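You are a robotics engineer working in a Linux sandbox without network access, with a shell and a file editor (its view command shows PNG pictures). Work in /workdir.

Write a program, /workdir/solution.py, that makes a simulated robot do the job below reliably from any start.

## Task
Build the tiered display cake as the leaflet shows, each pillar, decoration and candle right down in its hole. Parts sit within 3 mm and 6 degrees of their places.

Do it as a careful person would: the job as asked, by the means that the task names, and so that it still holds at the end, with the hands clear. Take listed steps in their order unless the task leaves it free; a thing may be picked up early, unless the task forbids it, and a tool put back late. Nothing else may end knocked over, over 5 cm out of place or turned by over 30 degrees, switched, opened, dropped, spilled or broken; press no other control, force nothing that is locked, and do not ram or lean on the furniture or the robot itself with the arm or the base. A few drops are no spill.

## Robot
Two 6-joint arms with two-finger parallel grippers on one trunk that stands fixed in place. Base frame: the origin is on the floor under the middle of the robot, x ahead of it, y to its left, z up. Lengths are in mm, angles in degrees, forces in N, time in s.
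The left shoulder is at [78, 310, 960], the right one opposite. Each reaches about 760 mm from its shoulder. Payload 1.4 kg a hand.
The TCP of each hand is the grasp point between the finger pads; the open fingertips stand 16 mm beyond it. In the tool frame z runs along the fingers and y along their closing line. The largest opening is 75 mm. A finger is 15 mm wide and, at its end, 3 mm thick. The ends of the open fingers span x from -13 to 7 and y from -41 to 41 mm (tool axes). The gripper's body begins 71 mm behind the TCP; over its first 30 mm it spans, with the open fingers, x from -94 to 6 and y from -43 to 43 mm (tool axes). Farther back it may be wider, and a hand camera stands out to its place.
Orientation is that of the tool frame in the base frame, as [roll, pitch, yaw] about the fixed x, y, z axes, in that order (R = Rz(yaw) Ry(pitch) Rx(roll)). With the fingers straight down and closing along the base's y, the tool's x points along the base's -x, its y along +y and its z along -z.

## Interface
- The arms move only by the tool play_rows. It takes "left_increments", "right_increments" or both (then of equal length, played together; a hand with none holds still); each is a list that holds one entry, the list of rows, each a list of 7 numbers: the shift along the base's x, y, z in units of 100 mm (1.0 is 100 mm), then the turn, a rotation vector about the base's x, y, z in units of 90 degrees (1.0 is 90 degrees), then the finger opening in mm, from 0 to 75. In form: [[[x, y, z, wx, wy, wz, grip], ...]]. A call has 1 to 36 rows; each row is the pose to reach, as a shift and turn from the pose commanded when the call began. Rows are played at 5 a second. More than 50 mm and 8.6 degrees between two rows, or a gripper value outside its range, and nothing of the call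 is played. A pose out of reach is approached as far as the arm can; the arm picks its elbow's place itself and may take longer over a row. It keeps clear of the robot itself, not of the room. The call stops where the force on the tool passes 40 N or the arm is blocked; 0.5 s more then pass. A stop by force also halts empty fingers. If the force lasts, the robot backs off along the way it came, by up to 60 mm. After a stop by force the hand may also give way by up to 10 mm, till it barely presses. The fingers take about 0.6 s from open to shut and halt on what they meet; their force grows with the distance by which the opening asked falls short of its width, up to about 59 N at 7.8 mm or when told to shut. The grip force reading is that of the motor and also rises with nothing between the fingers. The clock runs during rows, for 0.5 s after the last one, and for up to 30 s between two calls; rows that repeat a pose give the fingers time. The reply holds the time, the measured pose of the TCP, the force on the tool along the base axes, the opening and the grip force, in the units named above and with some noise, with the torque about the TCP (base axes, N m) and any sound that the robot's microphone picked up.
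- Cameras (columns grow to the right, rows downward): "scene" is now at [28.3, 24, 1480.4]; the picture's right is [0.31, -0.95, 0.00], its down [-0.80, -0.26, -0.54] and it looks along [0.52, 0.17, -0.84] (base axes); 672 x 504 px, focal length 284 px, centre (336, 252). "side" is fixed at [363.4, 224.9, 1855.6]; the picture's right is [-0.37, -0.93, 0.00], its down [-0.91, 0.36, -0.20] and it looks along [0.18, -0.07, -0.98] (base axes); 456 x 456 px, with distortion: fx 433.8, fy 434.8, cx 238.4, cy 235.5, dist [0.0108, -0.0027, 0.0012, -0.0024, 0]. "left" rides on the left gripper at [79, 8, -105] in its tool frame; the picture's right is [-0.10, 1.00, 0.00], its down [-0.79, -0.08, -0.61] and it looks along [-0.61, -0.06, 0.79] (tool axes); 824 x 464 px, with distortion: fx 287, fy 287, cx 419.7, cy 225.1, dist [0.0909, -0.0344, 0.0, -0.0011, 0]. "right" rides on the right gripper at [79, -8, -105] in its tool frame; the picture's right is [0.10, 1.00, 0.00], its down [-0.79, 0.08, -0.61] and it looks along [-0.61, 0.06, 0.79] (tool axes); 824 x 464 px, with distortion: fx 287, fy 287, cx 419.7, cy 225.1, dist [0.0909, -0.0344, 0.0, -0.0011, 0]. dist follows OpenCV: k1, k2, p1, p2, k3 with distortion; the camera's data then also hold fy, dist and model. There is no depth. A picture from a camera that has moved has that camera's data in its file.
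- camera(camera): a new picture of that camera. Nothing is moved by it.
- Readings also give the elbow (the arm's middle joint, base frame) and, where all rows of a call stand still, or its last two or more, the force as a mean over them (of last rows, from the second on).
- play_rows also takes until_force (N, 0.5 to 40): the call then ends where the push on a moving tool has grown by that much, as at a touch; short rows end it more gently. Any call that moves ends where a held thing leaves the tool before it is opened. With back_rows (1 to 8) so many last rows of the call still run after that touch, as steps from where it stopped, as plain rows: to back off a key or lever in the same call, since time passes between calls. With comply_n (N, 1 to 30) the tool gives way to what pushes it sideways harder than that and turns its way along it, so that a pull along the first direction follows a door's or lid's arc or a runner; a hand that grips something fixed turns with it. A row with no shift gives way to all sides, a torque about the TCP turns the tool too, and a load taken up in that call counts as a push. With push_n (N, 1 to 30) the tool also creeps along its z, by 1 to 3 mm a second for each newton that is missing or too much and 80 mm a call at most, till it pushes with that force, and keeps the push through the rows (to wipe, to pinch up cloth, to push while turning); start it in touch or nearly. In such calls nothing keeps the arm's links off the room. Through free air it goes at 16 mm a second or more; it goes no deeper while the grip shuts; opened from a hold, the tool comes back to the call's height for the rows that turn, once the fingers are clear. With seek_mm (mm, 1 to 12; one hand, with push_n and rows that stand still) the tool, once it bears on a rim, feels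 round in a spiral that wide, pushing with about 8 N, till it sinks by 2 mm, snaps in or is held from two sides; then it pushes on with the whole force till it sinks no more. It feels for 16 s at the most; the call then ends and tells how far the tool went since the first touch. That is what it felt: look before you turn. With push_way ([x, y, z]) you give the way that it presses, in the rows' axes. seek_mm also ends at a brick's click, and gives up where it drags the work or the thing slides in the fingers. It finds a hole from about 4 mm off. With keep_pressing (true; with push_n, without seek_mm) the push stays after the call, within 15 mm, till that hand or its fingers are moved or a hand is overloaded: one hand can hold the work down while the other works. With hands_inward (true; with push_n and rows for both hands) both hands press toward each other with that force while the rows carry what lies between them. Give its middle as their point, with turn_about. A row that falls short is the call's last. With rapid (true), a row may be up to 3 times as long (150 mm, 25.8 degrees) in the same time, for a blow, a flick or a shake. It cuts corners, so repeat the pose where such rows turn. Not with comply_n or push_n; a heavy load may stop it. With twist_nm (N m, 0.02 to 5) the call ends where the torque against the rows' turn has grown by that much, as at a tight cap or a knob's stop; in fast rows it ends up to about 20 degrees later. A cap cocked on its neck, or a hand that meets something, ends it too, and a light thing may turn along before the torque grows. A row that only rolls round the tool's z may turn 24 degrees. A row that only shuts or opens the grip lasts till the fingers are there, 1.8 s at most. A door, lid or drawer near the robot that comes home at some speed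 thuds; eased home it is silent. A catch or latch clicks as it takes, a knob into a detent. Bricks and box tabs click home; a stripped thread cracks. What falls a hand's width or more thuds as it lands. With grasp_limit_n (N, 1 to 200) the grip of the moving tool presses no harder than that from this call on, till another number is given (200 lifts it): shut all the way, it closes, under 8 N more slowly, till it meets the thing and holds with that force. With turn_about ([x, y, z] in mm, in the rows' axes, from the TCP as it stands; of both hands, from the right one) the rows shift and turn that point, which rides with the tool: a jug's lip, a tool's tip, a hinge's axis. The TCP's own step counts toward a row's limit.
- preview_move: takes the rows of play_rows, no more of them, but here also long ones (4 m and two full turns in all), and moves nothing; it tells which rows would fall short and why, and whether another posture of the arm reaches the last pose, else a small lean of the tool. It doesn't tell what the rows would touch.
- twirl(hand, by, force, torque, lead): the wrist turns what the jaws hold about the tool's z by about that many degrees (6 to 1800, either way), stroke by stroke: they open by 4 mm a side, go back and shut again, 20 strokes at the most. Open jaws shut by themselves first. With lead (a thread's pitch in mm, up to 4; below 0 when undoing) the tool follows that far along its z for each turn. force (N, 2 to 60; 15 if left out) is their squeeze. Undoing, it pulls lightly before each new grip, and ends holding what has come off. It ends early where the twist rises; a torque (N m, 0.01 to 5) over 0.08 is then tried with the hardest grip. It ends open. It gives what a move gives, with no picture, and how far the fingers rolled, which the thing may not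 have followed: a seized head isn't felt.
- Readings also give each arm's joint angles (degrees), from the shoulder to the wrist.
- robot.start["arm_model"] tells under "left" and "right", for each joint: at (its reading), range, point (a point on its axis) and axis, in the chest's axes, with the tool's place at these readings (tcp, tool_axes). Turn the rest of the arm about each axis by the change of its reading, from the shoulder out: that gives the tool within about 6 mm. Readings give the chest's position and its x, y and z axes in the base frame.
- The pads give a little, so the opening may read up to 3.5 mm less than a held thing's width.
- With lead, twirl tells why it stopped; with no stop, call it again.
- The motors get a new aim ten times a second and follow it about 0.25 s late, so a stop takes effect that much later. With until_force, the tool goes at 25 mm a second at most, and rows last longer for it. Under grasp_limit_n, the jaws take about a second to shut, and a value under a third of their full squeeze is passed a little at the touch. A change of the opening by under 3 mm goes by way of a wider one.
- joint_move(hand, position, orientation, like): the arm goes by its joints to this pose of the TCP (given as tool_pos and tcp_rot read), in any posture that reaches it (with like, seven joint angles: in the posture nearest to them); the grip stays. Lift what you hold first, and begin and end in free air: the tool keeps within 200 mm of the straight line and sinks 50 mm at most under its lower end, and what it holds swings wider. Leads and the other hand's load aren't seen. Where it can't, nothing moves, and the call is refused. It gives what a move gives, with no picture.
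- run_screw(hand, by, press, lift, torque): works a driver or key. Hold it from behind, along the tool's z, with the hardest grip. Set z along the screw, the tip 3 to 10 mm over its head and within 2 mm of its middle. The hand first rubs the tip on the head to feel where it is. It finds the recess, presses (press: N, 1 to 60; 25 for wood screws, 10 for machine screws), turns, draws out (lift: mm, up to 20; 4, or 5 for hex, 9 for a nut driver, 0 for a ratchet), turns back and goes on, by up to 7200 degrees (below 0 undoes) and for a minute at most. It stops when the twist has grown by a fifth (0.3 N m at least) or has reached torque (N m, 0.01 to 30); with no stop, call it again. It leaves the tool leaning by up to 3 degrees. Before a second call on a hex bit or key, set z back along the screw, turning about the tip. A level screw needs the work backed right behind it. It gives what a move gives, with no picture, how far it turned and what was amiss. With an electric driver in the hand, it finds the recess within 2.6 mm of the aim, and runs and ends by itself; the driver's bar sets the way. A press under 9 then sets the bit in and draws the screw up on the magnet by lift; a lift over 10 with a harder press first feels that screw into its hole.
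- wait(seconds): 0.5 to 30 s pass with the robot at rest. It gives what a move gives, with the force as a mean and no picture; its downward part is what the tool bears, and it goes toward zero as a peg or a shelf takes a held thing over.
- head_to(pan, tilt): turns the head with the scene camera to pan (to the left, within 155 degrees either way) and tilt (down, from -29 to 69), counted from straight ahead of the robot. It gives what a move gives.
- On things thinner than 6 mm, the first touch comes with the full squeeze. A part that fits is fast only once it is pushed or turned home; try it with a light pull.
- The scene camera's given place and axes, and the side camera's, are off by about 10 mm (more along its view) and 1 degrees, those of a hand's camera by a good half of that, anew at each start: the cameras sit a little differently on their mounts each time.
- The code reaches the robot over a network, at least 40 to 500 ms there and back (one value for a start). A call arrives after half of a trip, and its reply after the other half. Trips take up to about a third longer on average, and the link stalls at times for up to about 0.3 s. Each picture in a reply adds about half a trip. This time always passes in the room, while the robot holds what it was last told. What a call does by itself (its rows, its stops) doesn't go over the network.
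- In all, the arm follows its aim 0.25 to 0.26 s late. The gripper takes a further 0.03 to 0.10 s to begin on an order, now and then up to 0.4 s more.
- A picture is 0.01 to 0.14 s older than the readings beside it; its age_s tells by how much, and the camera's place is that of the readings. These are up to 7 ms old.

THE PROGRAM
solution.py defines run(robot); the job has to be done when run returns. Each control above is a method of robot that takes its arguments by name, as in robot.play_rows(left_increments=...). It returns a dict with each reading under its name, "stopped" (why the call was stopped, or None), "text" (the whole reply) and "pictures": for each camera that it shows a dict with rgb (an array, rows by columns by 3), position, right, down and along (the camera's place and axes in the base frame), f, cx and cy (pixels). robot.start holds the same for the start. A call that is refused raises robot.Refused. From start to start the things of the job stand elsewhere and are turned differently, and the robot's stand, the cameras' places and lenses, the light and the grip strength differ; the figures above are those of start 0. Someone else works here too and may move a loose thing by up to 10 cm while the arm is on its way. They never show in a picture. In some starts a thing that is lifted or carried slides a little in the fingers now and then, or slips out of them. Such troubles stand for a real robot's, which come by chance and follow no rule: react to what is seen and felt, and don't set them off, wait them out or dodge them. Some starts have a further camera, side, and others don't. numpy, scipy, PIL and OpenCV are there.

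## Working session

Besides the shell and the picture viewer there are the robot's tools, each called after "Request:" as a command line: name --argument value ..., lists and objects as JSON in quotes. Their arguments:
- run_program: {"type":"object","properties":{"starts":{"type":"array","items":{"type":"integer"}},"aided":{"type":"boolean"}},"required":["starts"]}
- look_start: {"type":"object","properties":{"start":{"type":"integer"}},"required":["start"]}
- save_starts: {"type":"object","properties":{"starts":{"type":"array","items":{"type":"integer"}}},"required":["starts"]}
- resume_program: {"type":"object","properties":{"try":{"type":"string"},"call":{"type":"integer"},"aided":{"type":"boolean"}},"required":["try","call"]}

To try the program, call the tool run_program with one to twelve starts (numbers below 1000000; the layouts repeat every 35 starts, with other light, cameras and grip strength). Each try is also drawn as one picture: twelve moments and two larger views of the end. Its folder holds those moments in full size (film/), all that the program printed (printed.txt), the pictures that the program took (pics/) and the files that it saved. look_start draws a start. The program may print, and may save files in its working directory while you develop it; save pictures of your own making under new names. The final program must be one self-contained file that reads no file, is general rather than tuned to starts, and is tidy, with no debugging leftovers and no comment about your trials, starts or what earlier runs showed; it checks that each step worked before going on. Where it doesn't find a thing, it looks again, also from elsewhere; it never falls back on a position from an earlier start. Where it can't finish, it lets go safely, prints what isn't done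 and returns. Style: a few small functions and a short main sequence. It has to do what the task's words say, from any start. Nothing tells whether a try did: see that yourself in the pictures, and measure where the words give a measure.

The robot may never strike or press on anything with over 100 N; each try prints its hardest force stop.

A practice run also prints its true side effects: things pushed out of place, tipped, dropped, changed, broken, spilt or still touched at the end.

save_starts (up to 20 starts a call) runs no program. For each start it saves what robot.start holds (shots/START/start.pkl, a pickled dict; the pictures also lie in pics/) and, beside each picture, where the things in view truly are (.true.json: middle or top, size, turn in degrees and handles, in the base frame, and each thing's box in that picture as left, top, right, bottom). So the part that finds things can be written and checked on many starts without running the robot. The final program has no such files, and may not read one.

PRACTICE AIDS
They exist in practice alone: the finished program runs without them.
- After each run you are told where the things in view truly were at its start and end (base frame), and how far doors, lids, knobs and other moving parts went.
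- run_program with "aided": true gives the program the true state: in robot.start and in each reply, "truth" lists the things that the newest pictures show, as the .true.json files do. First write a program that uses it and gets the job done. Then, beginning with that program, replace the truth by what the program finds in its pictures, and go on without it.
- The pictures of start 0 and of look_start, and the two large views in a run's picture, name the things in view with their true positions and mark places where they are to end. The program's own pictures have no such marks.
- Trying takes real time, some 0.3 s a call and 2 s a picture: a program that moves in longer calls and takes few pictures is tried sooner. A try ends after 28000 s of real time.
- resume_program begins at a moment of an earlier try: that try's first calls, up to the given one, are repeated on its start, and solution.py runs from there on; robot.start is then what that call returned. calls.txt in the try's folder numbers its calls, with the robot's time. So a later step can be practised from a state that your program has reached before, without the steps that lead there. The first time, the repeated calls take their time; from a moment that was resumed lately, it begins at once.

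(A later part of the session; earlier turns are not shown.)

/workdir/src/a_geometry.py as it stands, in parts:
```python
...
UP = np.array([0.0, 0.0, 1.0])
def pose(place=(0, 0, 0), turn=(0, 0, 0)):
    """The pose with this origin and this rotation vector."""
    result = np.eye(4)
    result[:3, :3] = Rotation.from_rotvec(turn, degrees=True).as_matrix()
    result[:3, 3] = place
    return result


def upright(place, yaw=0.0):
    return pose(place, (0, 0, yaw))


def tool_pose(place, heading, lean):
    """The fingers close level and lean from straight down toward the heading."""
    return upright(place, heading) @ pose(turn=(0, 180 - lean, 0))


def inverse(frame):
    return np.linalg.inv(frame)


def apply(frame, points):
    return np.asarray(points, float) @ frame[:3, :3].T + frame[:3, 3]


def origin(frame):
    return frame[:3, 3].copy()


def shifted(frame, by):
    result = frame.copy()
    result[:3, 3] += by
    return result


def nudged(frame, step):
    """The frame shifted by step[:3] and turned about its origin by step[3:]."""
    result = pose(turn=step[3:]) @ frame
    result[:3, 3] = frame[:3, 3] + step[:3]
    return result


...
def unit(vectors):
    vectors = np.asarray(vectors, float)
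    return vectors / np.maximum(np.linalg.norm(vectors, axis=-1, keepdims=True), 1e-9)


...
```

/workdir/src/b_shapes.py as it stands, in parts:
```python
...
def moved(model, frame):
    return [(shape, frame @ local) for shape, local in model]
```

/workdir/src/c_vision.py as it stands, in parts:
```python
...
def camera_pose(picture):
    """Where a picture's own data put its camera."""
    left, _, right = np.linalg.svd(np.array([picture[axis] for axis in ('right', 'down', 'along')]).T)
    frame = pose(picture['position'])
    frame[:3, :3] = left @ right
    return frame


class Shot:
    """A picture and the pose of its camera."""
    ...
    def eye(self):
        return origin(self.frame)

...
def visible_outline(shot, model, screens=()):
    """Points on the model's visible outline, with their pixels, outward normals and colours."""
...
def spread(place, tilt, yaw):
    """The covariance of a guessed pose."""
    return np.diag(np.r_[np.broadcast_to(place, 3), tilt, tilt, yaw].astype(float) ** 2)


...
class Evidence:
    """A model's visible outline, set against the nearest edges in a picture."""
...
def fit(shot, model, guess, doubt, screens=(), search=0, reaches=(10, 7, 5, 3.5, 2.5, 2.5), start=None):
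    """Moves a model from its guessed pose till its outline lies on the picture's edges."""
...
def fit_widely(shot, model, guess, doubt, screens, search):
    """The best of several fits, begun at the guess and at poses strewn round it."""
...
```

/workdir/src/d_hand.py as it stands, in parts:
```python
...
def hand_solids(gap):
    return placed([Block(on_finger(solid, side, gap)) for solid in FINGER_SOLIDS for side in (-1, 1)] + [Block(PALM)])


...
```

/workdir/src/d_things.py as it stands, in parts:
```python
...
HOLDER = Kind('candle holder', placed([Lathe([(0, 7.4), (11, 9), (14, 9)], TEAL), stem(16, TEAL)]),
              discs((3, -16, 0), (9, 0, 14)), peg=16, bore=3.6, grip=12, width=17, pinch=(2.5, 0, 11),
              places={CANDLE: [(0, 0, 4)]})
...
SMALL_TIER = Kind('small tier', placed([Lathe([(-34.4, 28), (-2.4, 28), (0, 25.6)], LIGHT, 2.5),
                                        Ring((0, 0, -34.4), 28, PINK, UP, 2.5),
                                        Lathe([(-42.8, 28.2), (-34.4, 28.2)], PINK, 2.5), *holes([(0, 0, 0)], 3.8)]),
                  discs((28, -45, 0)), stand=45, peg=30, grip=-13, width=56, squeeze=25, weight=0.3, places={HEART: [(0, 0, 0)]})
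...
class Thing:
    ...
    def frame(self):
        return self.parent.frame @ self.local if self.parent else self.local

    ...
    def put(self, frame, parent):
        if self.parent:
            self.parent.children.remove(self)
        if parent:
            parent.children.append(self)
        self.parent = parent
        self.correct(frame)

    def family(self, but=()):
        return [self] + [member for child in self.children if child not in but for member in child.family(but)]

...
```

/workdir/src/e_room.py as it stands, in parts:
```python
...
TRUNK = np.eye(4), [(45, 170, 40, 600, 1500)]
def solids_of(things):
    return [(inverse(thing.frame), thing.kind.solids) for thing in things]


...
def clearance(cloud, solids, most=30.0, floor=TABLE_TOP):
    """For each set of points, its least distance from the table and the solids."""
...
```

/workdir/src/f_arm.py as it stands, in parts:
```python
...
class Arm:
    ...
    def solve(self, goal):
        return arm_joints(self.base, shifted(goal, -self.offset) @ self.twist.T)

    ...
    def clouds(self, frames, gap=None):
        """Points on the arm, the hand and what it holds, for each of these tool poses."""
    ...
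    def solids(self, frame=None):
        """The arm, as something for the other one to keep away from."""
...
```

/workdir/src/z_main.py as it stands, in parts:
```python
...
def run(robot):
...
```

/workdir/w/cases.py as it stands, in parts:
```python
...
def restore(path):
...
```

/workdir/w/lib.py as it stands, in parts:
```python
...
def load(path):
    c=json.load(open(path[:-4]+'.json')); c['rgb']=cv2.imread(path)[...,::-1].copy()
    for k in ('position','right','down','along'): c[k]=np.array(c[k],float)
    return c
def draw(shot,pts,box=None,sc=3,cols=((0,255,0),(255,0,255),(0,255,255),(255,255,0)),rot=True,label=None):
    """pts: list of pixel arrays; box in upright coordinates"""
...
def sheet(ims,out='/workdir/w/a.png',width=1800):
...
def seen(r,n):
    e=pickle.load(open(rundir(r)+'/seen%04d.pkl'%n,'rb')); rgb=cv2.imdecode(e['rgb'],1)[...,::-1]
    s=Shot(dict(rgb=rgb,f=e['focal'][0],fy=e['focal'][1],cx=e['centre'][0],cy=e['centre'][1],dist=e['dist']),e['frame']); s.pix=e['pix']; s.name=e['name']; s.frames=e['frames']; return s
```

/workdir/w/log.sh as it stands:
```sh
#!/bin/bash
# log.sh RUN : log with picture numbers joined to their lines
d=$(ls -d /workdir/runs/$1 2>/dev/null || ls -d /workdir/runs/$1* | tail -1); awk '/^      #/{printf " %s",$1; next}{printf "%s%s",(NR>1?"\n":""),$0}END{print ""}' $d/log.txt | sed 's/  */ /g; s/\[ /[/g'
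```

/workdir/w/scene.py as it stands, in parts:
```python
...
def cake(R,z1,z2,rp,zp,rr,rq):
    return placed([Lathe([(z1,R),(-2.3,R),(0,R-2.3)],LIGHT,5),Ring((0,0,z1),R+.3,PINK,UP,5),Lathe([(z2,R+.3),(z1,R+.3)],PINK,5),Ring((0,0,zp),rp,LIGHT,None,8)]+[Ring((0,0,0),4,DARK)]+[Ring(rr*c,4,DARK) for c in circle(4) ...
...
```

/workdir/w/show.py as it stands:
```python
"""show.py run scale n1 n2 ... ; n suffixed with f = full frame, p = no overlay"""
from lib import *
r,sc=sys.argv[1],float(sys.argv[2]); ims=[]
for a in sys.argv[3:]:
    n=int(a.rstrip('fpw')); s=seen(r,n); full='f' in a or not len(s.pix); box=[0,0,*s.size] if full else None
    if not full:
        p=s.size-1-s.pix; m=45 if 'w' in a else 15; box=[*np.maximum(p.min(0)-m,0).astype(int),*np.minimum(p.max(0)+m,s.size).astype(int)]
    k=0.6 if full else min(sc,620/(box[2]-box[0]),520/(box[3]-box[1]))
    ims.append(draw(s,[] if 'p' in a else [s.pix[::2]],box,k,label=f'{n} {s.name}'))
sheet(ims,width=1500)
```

```bash
cd /workdir; w/log.sh 026_start5 | awk '/^PLAN candle holder/{p++} p==3' | cut -c1-130 | grep "PLAN\| tip\|TROUBLE\|SEATED\|gripped\|in hand\|side view" | head -40;  w/log.sh 026_start5 | awk '/^PLAN candle left/{p++} p==3' | cut -c1-150 | grep -v "moved\|adjust" | head -24
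```

```text
PLAN candle holder left [45.0 -37.5 -82.5 9.7 6.5] [426.2 -190.8 766.0]
 gripped candle holder 16.80 [0.0 0.0 0.0 0.0 0.0 0.0] 15.30
 in hand [-3.8 4.2 3.0 3.8 3.5 -0.0] [(0.53, 74), (0.63, 82)]
 side view 120 0
 in hand [-0.1 -0.0 0.2 -0.4 0.0 0.0] [(0.68, 81), (0.68, 80)]
 tip [5.9 2.2 40.7] tilt [3.1 -0.7 -0.7]
 tip [0.1 1.5 20.4] tilt [-0.3 0.4 0.0]
 tip [0.4 0.3 21.9] tilt [-0.0 -0.3 -0.1]
 tip [1.3 -0.4 17.2] tilt [-0.6 0.5 -0.0]
 tip [0.9 0.2 21.3] tilt [-0.2 -0.1 0.2]
 tip [0.7 -0.4 17.0] tilt [-0.7 0.9 0.1]
 tip [0.0 0.3 20.4] tilt [-0.0 0.3 0.1]
 tip [0.1 -0.2 16.9] tilt [-0.5 1.3 0.5]
TROUBLE the candle holder did not go into its place
 side view 122 0
 in hand [0.1 -0.2 -0.1 0.1 0.0 -0.0] [(0.67, 81), (0.68, 79)]
 tip [0.5 -1.2 40.5] tilt [-0.2 0.1 0.4]
 tip [0.5 0.0 21.4] tilt [0.3 0.0 0.0]
 tip [0.5 -0.4 16.6] tilt [0.2 1.1 0.1]
 tip [0.8 -0.6 20.2] tilt [-0.1 0.3 0.0]
 tip [0.3 -1.0 16.4] tilt [-0.6 1.4 0.3]
 tip [0.4 -1.0 21.2] tilt [-0.1 0.2 -0.1]
 tip [0.4 -1.1 16.4] tilt [-0.4 1.1 -0.1]
TROUBLE the candle holder did not go into its place
 side view 122 0
 in hand [0.0 -0.2 -0.0 0.2 0.1 0.0] [(0.69, 80), (0.72, 78)]
 tip [0.3 0.1 41.2] tilt [0.7 -0.3 -0.2]
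 tip [1.1 -0.2 21.1] tilt [0.2 0.2 0.2]
 tip [0.6 -0.5 16.2] tilt [0.2 1.2 0.2]
 tip [0.2 0.1 19.9] tilt [0.4 0.2 -0.2]
 tip [-0.3 -0.4 16.2] tilt [0.1 1.4 -0.1]
 tip [0.5 0.3 20.2] tilt [0.2 0.3 0.2]
 tip [0.0 -0.2 16.1] tilt [-0.3 1.2 0.4]
TROUBLE the candle holder did not go into its place
 side view 122 0
 in hand [0.0 -0.3 -0.1 0.1 0.1 0.0] [(0.79, 77), (0.86, 76)]
 tip [-0.1 -0.3 41.7] tilt [-0.0 0.1 -0.3]
 tip [-0.4 -0.7 20.4] tilt [-0.1 0.3 0.2]
 tip [-0.3 -1.4 16.0] tilt [-0.5 1.4 0.4]
 tip [-0.2 -0.4 21.1] tilt [-0.2 0.2 0.0]
PLAN candle left [50.0 -30.0 112.5 24.5 12.8] [478.1 -190.5 746.0]
 travel right [230.0 -530.0 1050.0] rise 0 0 spare 12.0 [30.0 30.0] 28
 travel left [428.4 -133.0 911.7] rise 60 60 spare 3.5 [11.4 30.0] 20
 sight left low rack [-2.5 11.0 -0.0 4.2 0.4 0.4] share 0.99 200
 travel left [472.8 -186.1 849.7] rise 0 0 spare 4.9 [30.0 22.9] 7
 sight left low rack [0.9 -0.7 -1.9 -0.5 -0.3 -0.6] share 0.89 257
 sight left low rack [1.9 0.7 -0.3 -0.2 -0.0 0.2] share 0.89 359
 settle [-0.9 0.1 -0.9 0.3 0.0 -0.1]
 grasp miss [-0.9 0.1 -0.9 0.3 0.0 -0.1]
 gripped candle 6.70 [-0.1 0.8 -0.6 -0.1 0.1 -0.0] 38.10
 lifted 6.70 [-0.7 0.7 -3.8 0.4 0.3 -0.0] [-0.4 -1.0 -3.8]
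 in hand [1.2 -1.1 0.9 -0.8 -0.9 0.0] [(0.91, 67), (0.91, 68)]
 travel left [448.3 232.0 1034.1] rise 30 130 spare 3.0 [12.0 9.5] 38
 side view 115 0.03
 travel right [513.1 88.1 1030.9] rise 0 0 spare 10.4 [30.0 28.4] 33
 in hand [0.5 1.2 1.3 1.0 -0.4 0.0] [(0.95, 64), (0.94, 63)]
 sight left large tier [-11.3 19.1 -2.1 3.1 3.2 2.4] share 0.92 227
 sight right large tier [-2.6 -2.1 4.0 0.3 -0.8 -2.9] share 0.85 595
 tip [4.9 -11.1 38.0] tilt [-2.3 -3.8 -2.4]
SHORT 746 ['left hand out of reach, approached as far as the arm can: row 3 (row 3: the arm would meet the other arm; short by 5.0 mm and 1.0 degrees)
SHORT 747 ['left hand out of reach, approached as far as the arm can: row 1 (row 1: the arm would meet the other arm; short by 16.0 mm and 3.0 degrees
 settle [-0.3 -2.5 9.0 -0.4 -0.6 -0.5]
SHORT 748 ['left hand out of reach, approached as far as the arm can: row 1 (row 1: the arm would meet the other arm; short by 24.0 mm and 4.0 degrees
 settle [-0.3 -2.4 9.0 -0.4 -0.6 -0.5]
```

```bash
cd /workdir/w; ./log.sh 026_start5 | awk '/^PLAN candle holder/{p++} p==3' | grep "adjust" | head -7 | cut -c1-170; ./log.sh 026_start5 | grep "^calib"; ./log.sh 026_start5 | awk '/^PLAN candle left/{p++} p==3' | grep "adjust" | head -3| cut -c1-200;  ./log.sh 026_start27 | awk '/^PLAN small/{p++} p>=1' | cut -c1-150 | grep -v "moved" | head -18; n=$(./log.sh 026_start5 | awk '/^PLAN candle holder/{p++} p==3' | grep "adjust" | sed -n '5p' | sed 's/.*#//'); python3 show.py 026_start5 4 $((n-3))p $((n-3)) ${n}p $n
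```

```text
 adjust l/low rack 0.86(516) l/candle holder 0.98(61) #211
 adjust l/low rack 0.84(481) l/candle holder 0.93(61) #212
 adjust l/large tier 0.00(0) l/pink tier 0.79(373) l/candle holder 0.68(79) #213
 adjust l/large tier 0.00(19) l/pink tier 0.67(400) l/candle holder 0.60(80) #214
 adjust l/large tier 0.90(10) l/pink tier 0.73(398) l/candle holder 0.59(79) #215
 adjust l/large tier 0.60(20) l/pink tier 0.70(374) l/candle holder 0.62(79) #216
 adjust l/large tier 1.00(10) l/pink tier 0.72(396) l/candle holder 0.63(81) #217
calib left 0.97 [-1.8 4.0 1.2 0.1 -0.2 -0.1]
calib right 1.00 [-2.5 6.7 7.9 0.0 0.5 0.0]
 adjust l/low rack 0.89(182) l/candle 0.96(75) #290
 adjust l/low rack 0.86(284) l/candle 0.86(76) #291
 adjust l/large tier 0.90(227) l/candle holder 0.00(0) l/candle 0.97(60) r/large tier 0.86(595) r/candle holder 0.00(0) r/candle 1.00(52) #292 #293
PLAN small tier right [50.0 30.0 52.5 23.2 25.0] [716.2 -75.9 785.0]
 travel left [230.0 530.0 1050.0] rise 0 0 spare 3.0 [19.8 30.0] 21
 travel right [644.7 -101.5 885.7] rise 0 0 spare 12.0 [30.0 30.0] 18
 sight right small tier [8.0 36.1 6.1 3.0 -0.2 0.4] share 0.94 204
REPLAN small tier right [50.0 22.5 52.5 23.2 25.0] [723.9 -45.1 785.0]
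 travel right [718.3 -47.4 820.7] rise 0 0 spare 4.6 [30.0 22.6] 8
 sight right small tier [12.3 6.4 18.9 1.3 -1.7 0.0] share 0.82 201
 sight right small tier [2.1 -2.2 -2.9 -0.3 -0.1 0.0] share 0.11 202 #141
TROUBLE the small tier is not where it was
CHECK trouble call 379 sim 1006.40 real 1155 cpu 121
 travel right [525.3 -120.4 1030.0] rise 0 0 spare 12.0 [30.0 30.0] 15
 sight right small tier [-22.9 6.2 -25.3 -0.3 4.6 1.5] share 0.90 210
PLAN small tier right [60.0 22.5 45.0 -0.7 25.0] [731.7 -32.0 785.0]
 travel right [660.6 -60.7 884.6] rise 0 0 spare 12.0 [30.0 30.0] 12
 sight right small tier [-3.7 -16.2 -4.0 -0.6 -1.6 0.4] share 0.96 72
REPLAN small tier right [55.0 22.5 45.0 11.1 25.0] [725.3 -47.3 785.0]
 travel right [719.5 -50.0 820.2] rise 0 0 spare 4.9 [30.0 22.9] 7
 sight right small tier [1.1 -1.0 -1.9 -0.2 -0.8 0.0] share 0.80 176
```

View /workdir/w/a.png

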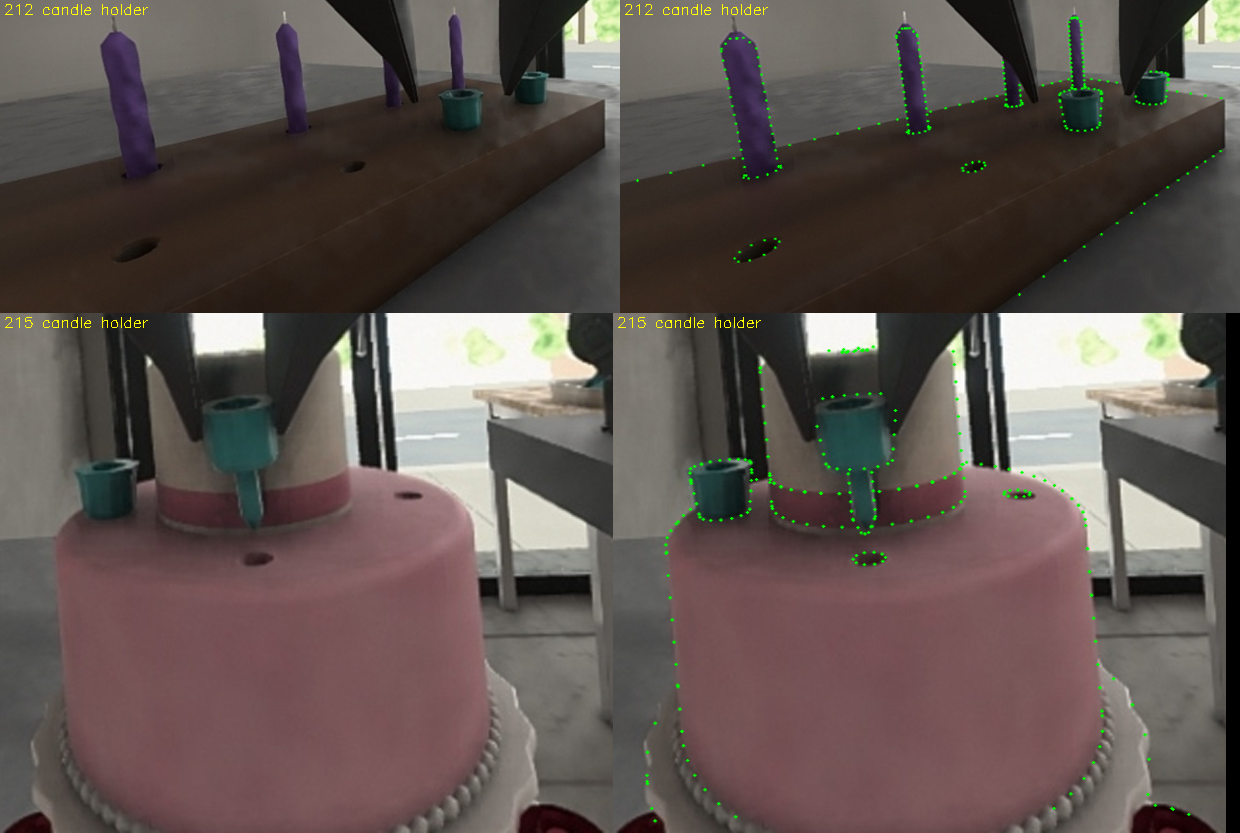

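```bash
cd /workdir/w; cat > t.py <<'E'
from lib import *
from cases import *
import re
W=restore(sorted(glob.glob('/workdir/runs/026_start5/state*.pkl'))[16]); 
for f in sorted(glob.glob('/workdir/runs/026_start5/state*.pkl')):
    W=restore(f)
    if W.left.children and W.left.children[0].kind is HOLDER: break
print(f); arm=W.left; part=arm.children[0]
ims=[]
for n in (213,215):
    s=seen('026_start5',n); T=s.frame@inverse(arm.camera); F=s.frames[0]; scr=moved(hand_solids(arm.gap),T)
    L=inverse(T)@F; print('in tool: grip pt',apply(L,HOLDER.grip*UP),'axis',L[:3,2])
    res=[]
    for d in (-4,0,4,8,12):
        for t in (-20,-10,0,10,20):
            g=nudged(shifted(F,d*unit(origin(F)-s.eye))@pose(12*UP),np.r_[0,0,0,t*T[:3,1]])@pose(-12*UP)
            r=fit(s,HOLDER.model,g,spread(3,5,1),scr,reaches=(5,3.5,2.5,2))
            e=Evidence(s,moved(HOLDER.model,r.frame),scr,2); L=inverse(T)@r.frame
            res.append((np.mean(np.clip(e.strength,0,30)*np.exp(-e.offsets**2)),r.share,d,t,apply(L,12*UP),L[:3,2],r.frame))
    res.sort(key=lambda r:-r[0])
    for r in res[:4]: print(n,r[:6])
    pix=visible_outline(s,moved(HOLDER.model,res[0][-1]),scr)[1]; p0=visible_outline(s,moved(HOLDER.model,F),scr)[1]
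    p=s.size-1-pix; box=[*(p.min(0)-15).astype(int),*(p.max(0)+15).astype(int)]
    ims+=[draw(s,[],box,6),draw(s,[p0],box,6),draw(s,[pix],box,6)]
sheet(ims,width=1400)
E
python3 t.py
```

```text
/workdir/runs/026_start5/state0560.pkl
in tool: grip pt [ 4.61 -0.41  5.7 ] axis [-0.76  0.01 -0.65]
213 (np.float64(11.128336450182214), np.float64(0.9027777777777778), 8, -10, array([ 0.93, -0.48, 12.97]), array([-0.67,  0.07, -0.74]))
213 (np.float64(11.060480098909359), np.float64(0.8888888888888888), 8, 0, array([ 0.8 , -0.41, 12.46]), array([-0.74,  0.07, -0.67]))
213 (np.float64(10.758928312169225), np.float64(0.7702702702702703), 12, 0, array([-1.02, -0.86, 16.21]), array([-0.75,  0.06, -0.66]))
213 (np.float64(10.705278889495276), np.float64(0.8421052631578947), 4, -10, array([ 2.64, -0.23,  9.7 ]), array([-0.67,  0.07, -0.74]))
in tool: grip pt [ 4.51 -0.52  5.84] axis [-0.76  0.01 -0.65]
215 (np.float64(10.319666913733233), np.float64(0.8918918918918919), 12, 0, array([-0.95, -0.99, 16.07]), array([-0.75,  0.06, -0.66]))
215 (np.float64(10.296040009408719), np.float64(0.8767123287671232), 8, 0, array([ 0.53, -0.69, 12.96]), array([-0.75,  0.06, -0.66]))
215 (np.float64(9.10889021824327), np.float64(0.875), 8, -10, array([ 1.19, -1.27, 13.35]), array([-0.65,  0.04, -0.76]))
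215 (np.float64(9.073539146462897), np.float64(0.7638888888888888), 4, -10, array([ 2.84, -0.67,  9.55]), array([-0.65,  0.05, -0.76]))
```

View /workdir/w/a.png

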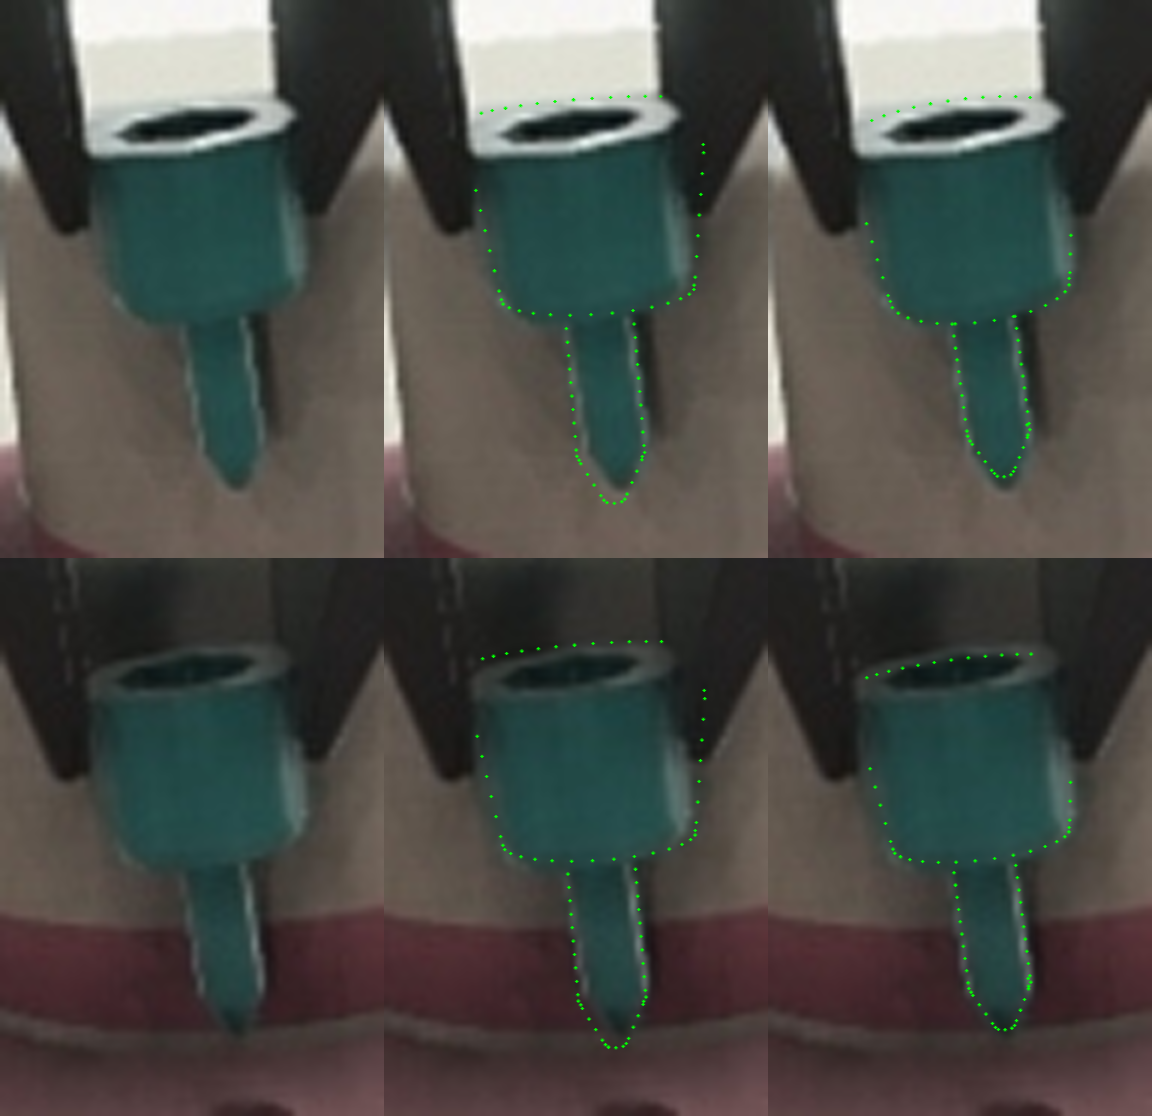

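```bash
cd /workdir/w; cat > t.py <<'E'
from lib import *
from cases import *
import re,subprocess,collections
S=collections.defaultdict(list); V=collections.defaultdict(list)
for d in sorted(glob.glob('/workdir/runs/026*')):
    L=subprocess.run(['./log.sh',os.path.basename(d)],capture_output=True,text=True).stdout.splitlines(); first={}; cur=''
    for l in L:
        if l.startswith('PLAN'): cur=' '.join(l.split('[')[0].split()[1:])
        m=re.match(r' sight (\w+) (.*?) \[(.*?)\] share (\S+) (\d+)',l)
        if m and m.group(2) not in first: first[m.group(2)]=m.group(1)[0]+str(np.array(m.group(3).split(),float)[[0,1,5]].round().astype(int))+m.group(4)
        m=re.match(r'SEATED (.*?) (-?[\d.]+) (\d+) \[(.*?)\]',l)
        if m: S[m.group(1)].append([float(m.group(2)),int(m.group(3)),*map(float,m.group(4).split())])
        m=re.match(r' side view (\d+) (\S+)',l)
        if m: V[cur].append(float(m.group(2)))
    print(d[-7:],*first.values())
for k,v in S.items():
    v=np.array(v); print(k,len(v),'share min %.2f n min %d'%(v[:,0].min(),v[:,1].min()),'xy max %.1f z %.1f..%.1f tilt max %.1f'%(np.hypot(v[:,2],v[:,3]).max(),v[:,4].min(),v[:,4].max(),np.hypot(v[:,5],v[:,6]).max()))
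for k,v in V.items(): print(k,len(v),np.percentile(v,[0,10,25,50,100]))
for f in sorted(glob.glob('/workdir/runs/026_start5/state*.pkl'))[-6:-5]:
    W=restore(f); print(f,[c.kind.name for c in W.left.children],origin(W.left.frame),origin(W.right.frame),W.left.offset,W.right.offset)
    print(clearance(W.right.clouds([W.right.frame]),W.left.solids(),99),clearance(W.left.clouds([W.left.frame]),W.right.solids(),99))
    for a in W.arms: a.offset=np.zeros(3); a.twist=np.eye(4)
    print(clearance(W.right.clouds([W.right.frame]),W.left.solids(),99),clearance(W.left.clouds([W.left.frame]),W.right.solids(),99))
E
python3 t.py
```

```text
start10 l[ -2 -10  -2]0.96 l[-3 -3 -2]0.94 l[-2 -7 -2]0.98
start11 l[ 7  9 -3]0.96 l[ 3  8 -3]0.91 l[-5  4 -3]0.95 l[ -9 -10   0]0.95 l[-14  -9  -3]0.92
start12 l[ -7 -10  -4]0.88 l[ 2 -4 -3]0.92 l[ -2 -15  -4]0.94 r[-12 -20   0]0.94 l[-15  28  -3]0.52
start13 l[  9 -10  -4]0.96 l[  5 -12  -3]0.97 l[  4 -22  -2]0.94 l[  3 -28   0]0.94 l[  3 -31  -3]0.92
start14 l[-24   5  -2]0.91 l[-18   8  -2]0.96
start16 l[-15   8   1]0.90 l[-14 -33   2]0.68 l[-19  12   8]1.00
_start2 l[-8 -9  0]0.94 l[-16  -3   0]0.97 l[-19  -5  -2]0.98 l[-16 -16   0]0.94 l[-22  26   0]0.57
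start27 l[-5 36  3]0.94 l[-9 26  4]0.91 l[ 5 30  5]0.95 r[ 8 36  0]0.94 l[10 36  2]0.89
_start3 l[  8 -27   0]0.94 l[-13  -2   0]0.94 l[ -7 -23  -4]0.94
_start5 l[ 8 -1  0]0.95 l[12  8  1]0.97 l[20 -7  0]0.97 r[19 -5  0]0.95 l[ 9  8 -2]0.89
_start7 l[-5  5 -1]0.96 l[-4 -6 -1]0.93 l[-3 -5  0]0.94 r[-4 -6  0]0.94 l[-4 -5  0]0.91
_start8 l[-2  2 -3]0.97 l[ 4 14 -2]0.94 l[ 7 11  0]0.94 l[-4  1  0]0.95 l[-5  1 -2]0.91
bell 12 share min 0.89 n min 272 xy max 0.8 z -0.1..0.4 tilt max 0.8
pillar 48 share min 0.57 n min 256 xy max 1.0 z -0.2..0.6 tilt max 0.8
rose 45 share min 0.82 n min 93 xy max 1.0 z -0.6..0.1 tilt max 1.6
pink tier 8 share min 0.64 n min 470 xy max 1.1 z -1.9..-0.7 tilt max 0.9
small tier 8 share min 0.72 n min 378 xy max 0.7 z 0.2..0.3 tilt max 0.4
candle holder 25 share min 0.66 n min 44 xy max 0.8 z -0.8..0.5 tilt max 1.3
candle 22 share min 0.85 n min 105 xy max 0.9 z -1.4..-0.1 tilt max 1.5
heart 5 share min 0.82 n min 193 xy max 0.4 z -0.0..0.4 tilt max 0.8
bell left 12 [0.35 0.37 0.37 0.37 0.43]
pillar left 48 [0.62 0.65 0.66 0.75 0.84]
rose left 50 [0.43 0.5  0.56 0.65 1.01]
pink tier left 31 [0.56 0.58 0.59 0.65 0.74]
small tier left 4 [0.55 0.57 0.6  0.73 0.87]
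candle holder left 22 [0.   0.   0.   0.49 0.89]
candle holder right 6 [0.47 0.54 0.63 0.77 1.  ]
candle left 25 [0.03 0.03 0.1  0.37 0.51]
heart left 5 [0.49 0.52 0.57 0.6  0.78]
small tier right 4 [0.68 0.74 0.84 0.9  0.91]
candle right 2 [0.45 0.45 0.46 0.47 0.49]
/workdir/runs/026_start5/state0771.pkl ['candle'] [ 463.21  241.5  1007.88] [ 525.08   97.49 1024.17] [-10.49  12.1    5.58] [  0.58  17.79 -10.23]
[20.39] [39.13]
[20.35] [30.35]
```

```bash
cd /workdir/w; grep -n "camera" ../runs/026_start27/calls.txt | awk -F: '$1>365 && $1<392' | cut -c1-90; ls ../runs/026_start27/pics | grep png | sed -n '125,150p' | tr '\n' ' '
```

```text
366:366 981.5 s camera
367:367 981.8 s camera
370:370 986.1 s camera
371:371 986.5 s camera
374:374 998.2 s camera
377:377 1003.6 s camera
379:379 1006.5 s camera
382:382 1013.8 s camera
384:384 1018.6 s camera
387:387 1023.8 s camera
389:389 1026.5 s camera
332_right.png 334_left.png 335_right.png 339_left.png 340_right.png 343_left.png 344_right.png 348_left.png 351_left.png 353_left.png 358_left.png 362_left.png 363_right.png 368_left.png 369_right.png 371_left.png 372_right.png 376_left.png 377_right.png 380_left.png 381_right.png 385_left.png 388_left.png 390_left.png 394_left.png 399_left.png 
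```

```bash
cd /workdir/w; python3 - <<'E'
import glob,json,os,numpy as np
for f in sorted(glob.glob('/workdir/runs/026_start27/pics/*right.json')):
    c=json.load(open(f)); p=np.array(c['position'])
    if p[0]>480 and p[2]<960 and p[1]<0: print(os.path.basename(f),p,[k for k in c if k not in('position','right','down','along','f','fy','cx','cy','dist','model')])
E
sed -n '372,380p' ../runs/026_start27/calls.txt
```

```text
326_right.json [482.9 -21.8 933.4] ['age_s']
332_right.json [482.7 -20.7 933.4] ['age_s']
335_right.json [482.7 -20.5 933.3] ['age_s']
340_right.json [482.7 -20.4 933.2] ['age_s']
344_right.json [482.7 -20.3 933.1] ['age_s']
421_right.json [ 520.2 -166.   900.5] ['age_s']
424_right.json [585.4 -97.6 831.9] ['age_s']
426_right.json [598.5 -89.7 804.5] ['age_s']
431_right.json [ 533.7 -113.3  888. ] ['age_s']
434_right.json [ 591.4 -103.8  825.6] ['age_s']
436_right.json [ 590.1 -106.7  780.7] ['age_s']
442_right.json [ 589.6 -105.2  787.4] ['age_s']
372 993.4 s play_rows
373 998.0 s play_rows
374 998.2 s camera
375 1000.8 s play_rows
376 1003.4 s play_rows
377 1003.6 s camera
378 1006.4 s play_rows
379 1006.5 s camera
380 1009.6 s play_rows
```

```bash
cd /workdir/w; cat > t.py <<'E'
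from lib import *
from cases import *
W=restore('/workdir/runs/026_start27/state0379.pkl'); arm=W.right; small=W.things[2]
ims=[]
for n in (421,424,426):
    p=load(f'/workdir/runs/026_start27/pics/{n}_right.png'); s=Shot(p,camera_pose(p)); ims.append(draw(s,[],[150,100,674,464],0.9,label=n))
s=seen('026_start27',141); ims.append(draw(s,[s.pix],[150,100,674,464],0.9))
sheet(ims,width=1000)
E
python3 t.py
```

```text
(no output)
```

View /workdir/w/a.png

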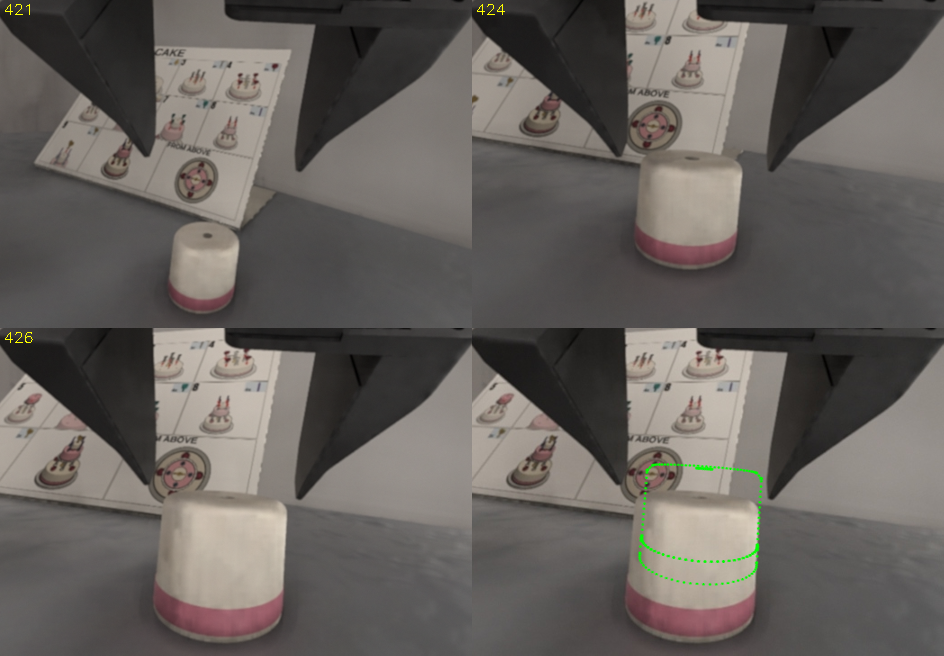

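```bash
cd /workdir/w; cat > t.py <<'E'
from lib import *
from cases import *
W=restore('/workdir/runs/026_start27/state0379.pkl'); arm=W.right; small=W.things[2]
st=pickle.load(open('/workdir/shots/27/start.pkl','rb')) if os.path.exists('/workdir/shots/27/start.pkl') else None
ims=[]
for n in (421,424,426,431,434,436,442):
    p=load(f'/workdir/runs/026_start27/pics/{n}_right.png'); s=Shot(p,camera_pose(p))
    g=upright((725,-45,785)); r=fit_widely(s,SMALL_TIER.model,g,spread(15,2,1),(),90)
    print(n,p['position'],p['along'],p['age_s'],origin(r.frame),r.frame[:3,2],'%.2f'%r.share)
    ims.append(draw(s,[visible_outline(s,moved(SMALL_TIER.model,r.frame))[1]],[200,150,624,464],0.8,label=n))
sheet(ims,width=1400)
E
python3 t.py
```

```text
421 [ 520.2 -166.   900.5] [ 0.86  0.52 -0.03] 0.021 [711.33 -48.   797.05] [-0.04  0.01  1.  ] 0.94
424 [585.4 -97.6 831.9] [0.91 0.41 0.01] 0.036 [717.81 -36.65 813.88] [-0.07 -0.    1.  ] 0.83
426 [598.5 -89.7 804.5] [0.91 0.41 0.09] 0.022 [710.65 -39.91 793.69] [-0.04  0.01  1.  ] 0.85
431 [ 533.7 -113.3  888. ] [0.89 0.44 0.14] 0.026 [710.91 -46.69 797.49] [-0.03  0.    1.  ] 0.97
434 [ 591.4 -103.8  825.6] [0.89 0.45 0.07] 0.038 [709.44 -45.38 794.48] [-0.04  0.02  1.  ] 0.79
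436 [ 590.1 -106.7  780.7] [0.89 0.44 0.07] 0.022 [706.63 -44.84 793.42] [-0.04  0.02  1.  ] 0.69
442 [ 589.6 -105.2  787.4] [0.89 0.45 0.08] 0.048 [704.79 -44.94 804.36] [-0.04  0.01  1.  ] 0.69
```

View /workdir/w/a.png

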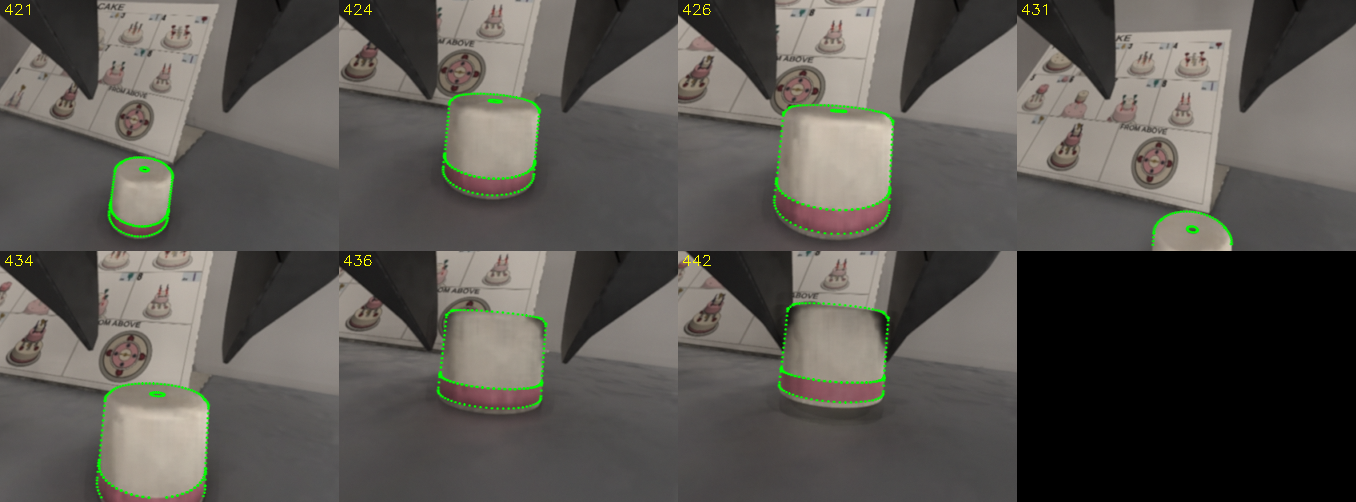

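```bash
cd /workdir/w; cat > t.py <<'E'
from lib import *
from cases import *
W=restore('/workdir/runs/026_start7/state0707.pkl'); cake=W.things[0]; arm=W.left; arm.offset[:]=0; arm.twist=np.eye(4); arm.gap=75
def pp(cake,heading,lean): return tool_pose(apply(upright(origin(cake.frame), heading), (-90, 0, -20)), heading, lean) @ pose((4.7, 0, -16))
for x,y in ((455,130),(455,190),(455,230),(520,190),(520,260)):
  cake.put(upright((x,y,822)),None); print(x,y)
  for lean in (45,52,60):
    row=[]
    for h in range(-45,61,15):
        s=pp(cake,h,lean); a=upright((0,0,0),h)[:3,0]; fr=[shifted(s,-20*a+z*UP) for z in (0,50,100,150)]
        sl=min(arm.solve(f)[1] for f in fr); j=arm.solve(fr[0])[0]
        upper=[t for t in cake.family() if t is not cake]
        row.append('%d:%.0f/%.0f/%.0f'%(h,sl,j[0],clearance(arm.clouds([s]),solids_of(upper)+[TRUNK])[0]))
    print('  ',lean,*row)
E
python3 t.py
```

```text
455 130
   45 -45:25/-5/22 -30:2/-17/10 -15:3/-31/10 0:28/-43/23 15:72/-50/10 30:72/-52/10 45:6/-52/22 60:-80/-51/10
   52 -45:8/-2/26 -30:-18/-16/13 -15:-16/-33/12 0:12/-46/26 15:62/-53/12 30:76/-55/13 45:-4/-55/26 60:-108/-53/13
   60 -45:-8/1/27 -30:-37/-14/15 -15:-35/-34/14 0:-4/-49/27 15:52/-56/14 30:75/-59/15 45:-21/-58/27 60:-128/-55/15
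455 190
   45 -45:33/9/22 -30:-2/-1/10 -15:-13/-16/10 0:0/-31/23 15:36/-41/10 30:87/-45/10 45:40/-47/22 60:-24/-45/10
   52 -45:19/13/26 -30:-20/1/13 -15:-34/-16/12 0:-18/-34/26 15:23/-44/12 30:82/-49/13 45:35/-49/26 60:-39/-48/13
   60 -45:6/17/27 -30:-38/4/15 -15:-54/-16/14 0:-36/-37/27 15:10/-48/14 30:78/-52/15 45:24/-52/27 60:-63/-50/15
455 230
   45 -45:44/18/22 -30:3/10/10 -15:-18/-5/10 0:-13/-21/23 15:15/-33/10 30:62/-40/10 45:61/-42/22 60:1/-41/10
   52 -45:34/22/26 -30:-13/13/13 -15:-38/-3/12 0:-33/-23/26 15:1/-37/12 30:54/-43/13 45:60/-45/26 60:-11/-44/13
   60 -45:24/26/27 -30:-30/17/15 -15:-58/-2/14 0:-52/-26/27 15:-14/-41/14 30:47/-47/15 45:54/-48/27 60:-31/-46/15
520 190
   45 -45:78/7/22 -30:43/-1/10 -15:29/-12/10 0:38/-24/23 15:69/-33/10 30:116/-38/10 45:49/-40/22 60:-40/-40/10
   52 -45:63/10/26 -30:24/1/13 -15:9/-12/12 0:19/-26/26 15:53/-35/12 30:108/-41/13 45:52/-42/26 60:-54/-42/13
   60 -45:48/13/27 -30:6/3/15 -15:-10/-12/14 0:1/-27/27 15:38/-38/14 30:86/-44/15 45:51/-45/27 60:-80/-44/15
520 260
   45 -45:98/19/22 -30:53/13/10 -15:26/3/10 0:22/-9/23 15:41/-20/10 30:81/-28/10 45:89/-31/22 60:17/-32/10
   52 -45:87/22/26 -30:36/16/13 -15:7/5/12 0:2/-10/26 15:24/-23/12 30:68/-31/13 45:99/-34/26 60:12/-35/13
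   60 -45:76/25/27 -30:20/19/15 -15:-12/6/14 0:-17/-11/27 15:7/-25/14 30:55/-34/15 45:78/-37/27 60:1/-37/15
```

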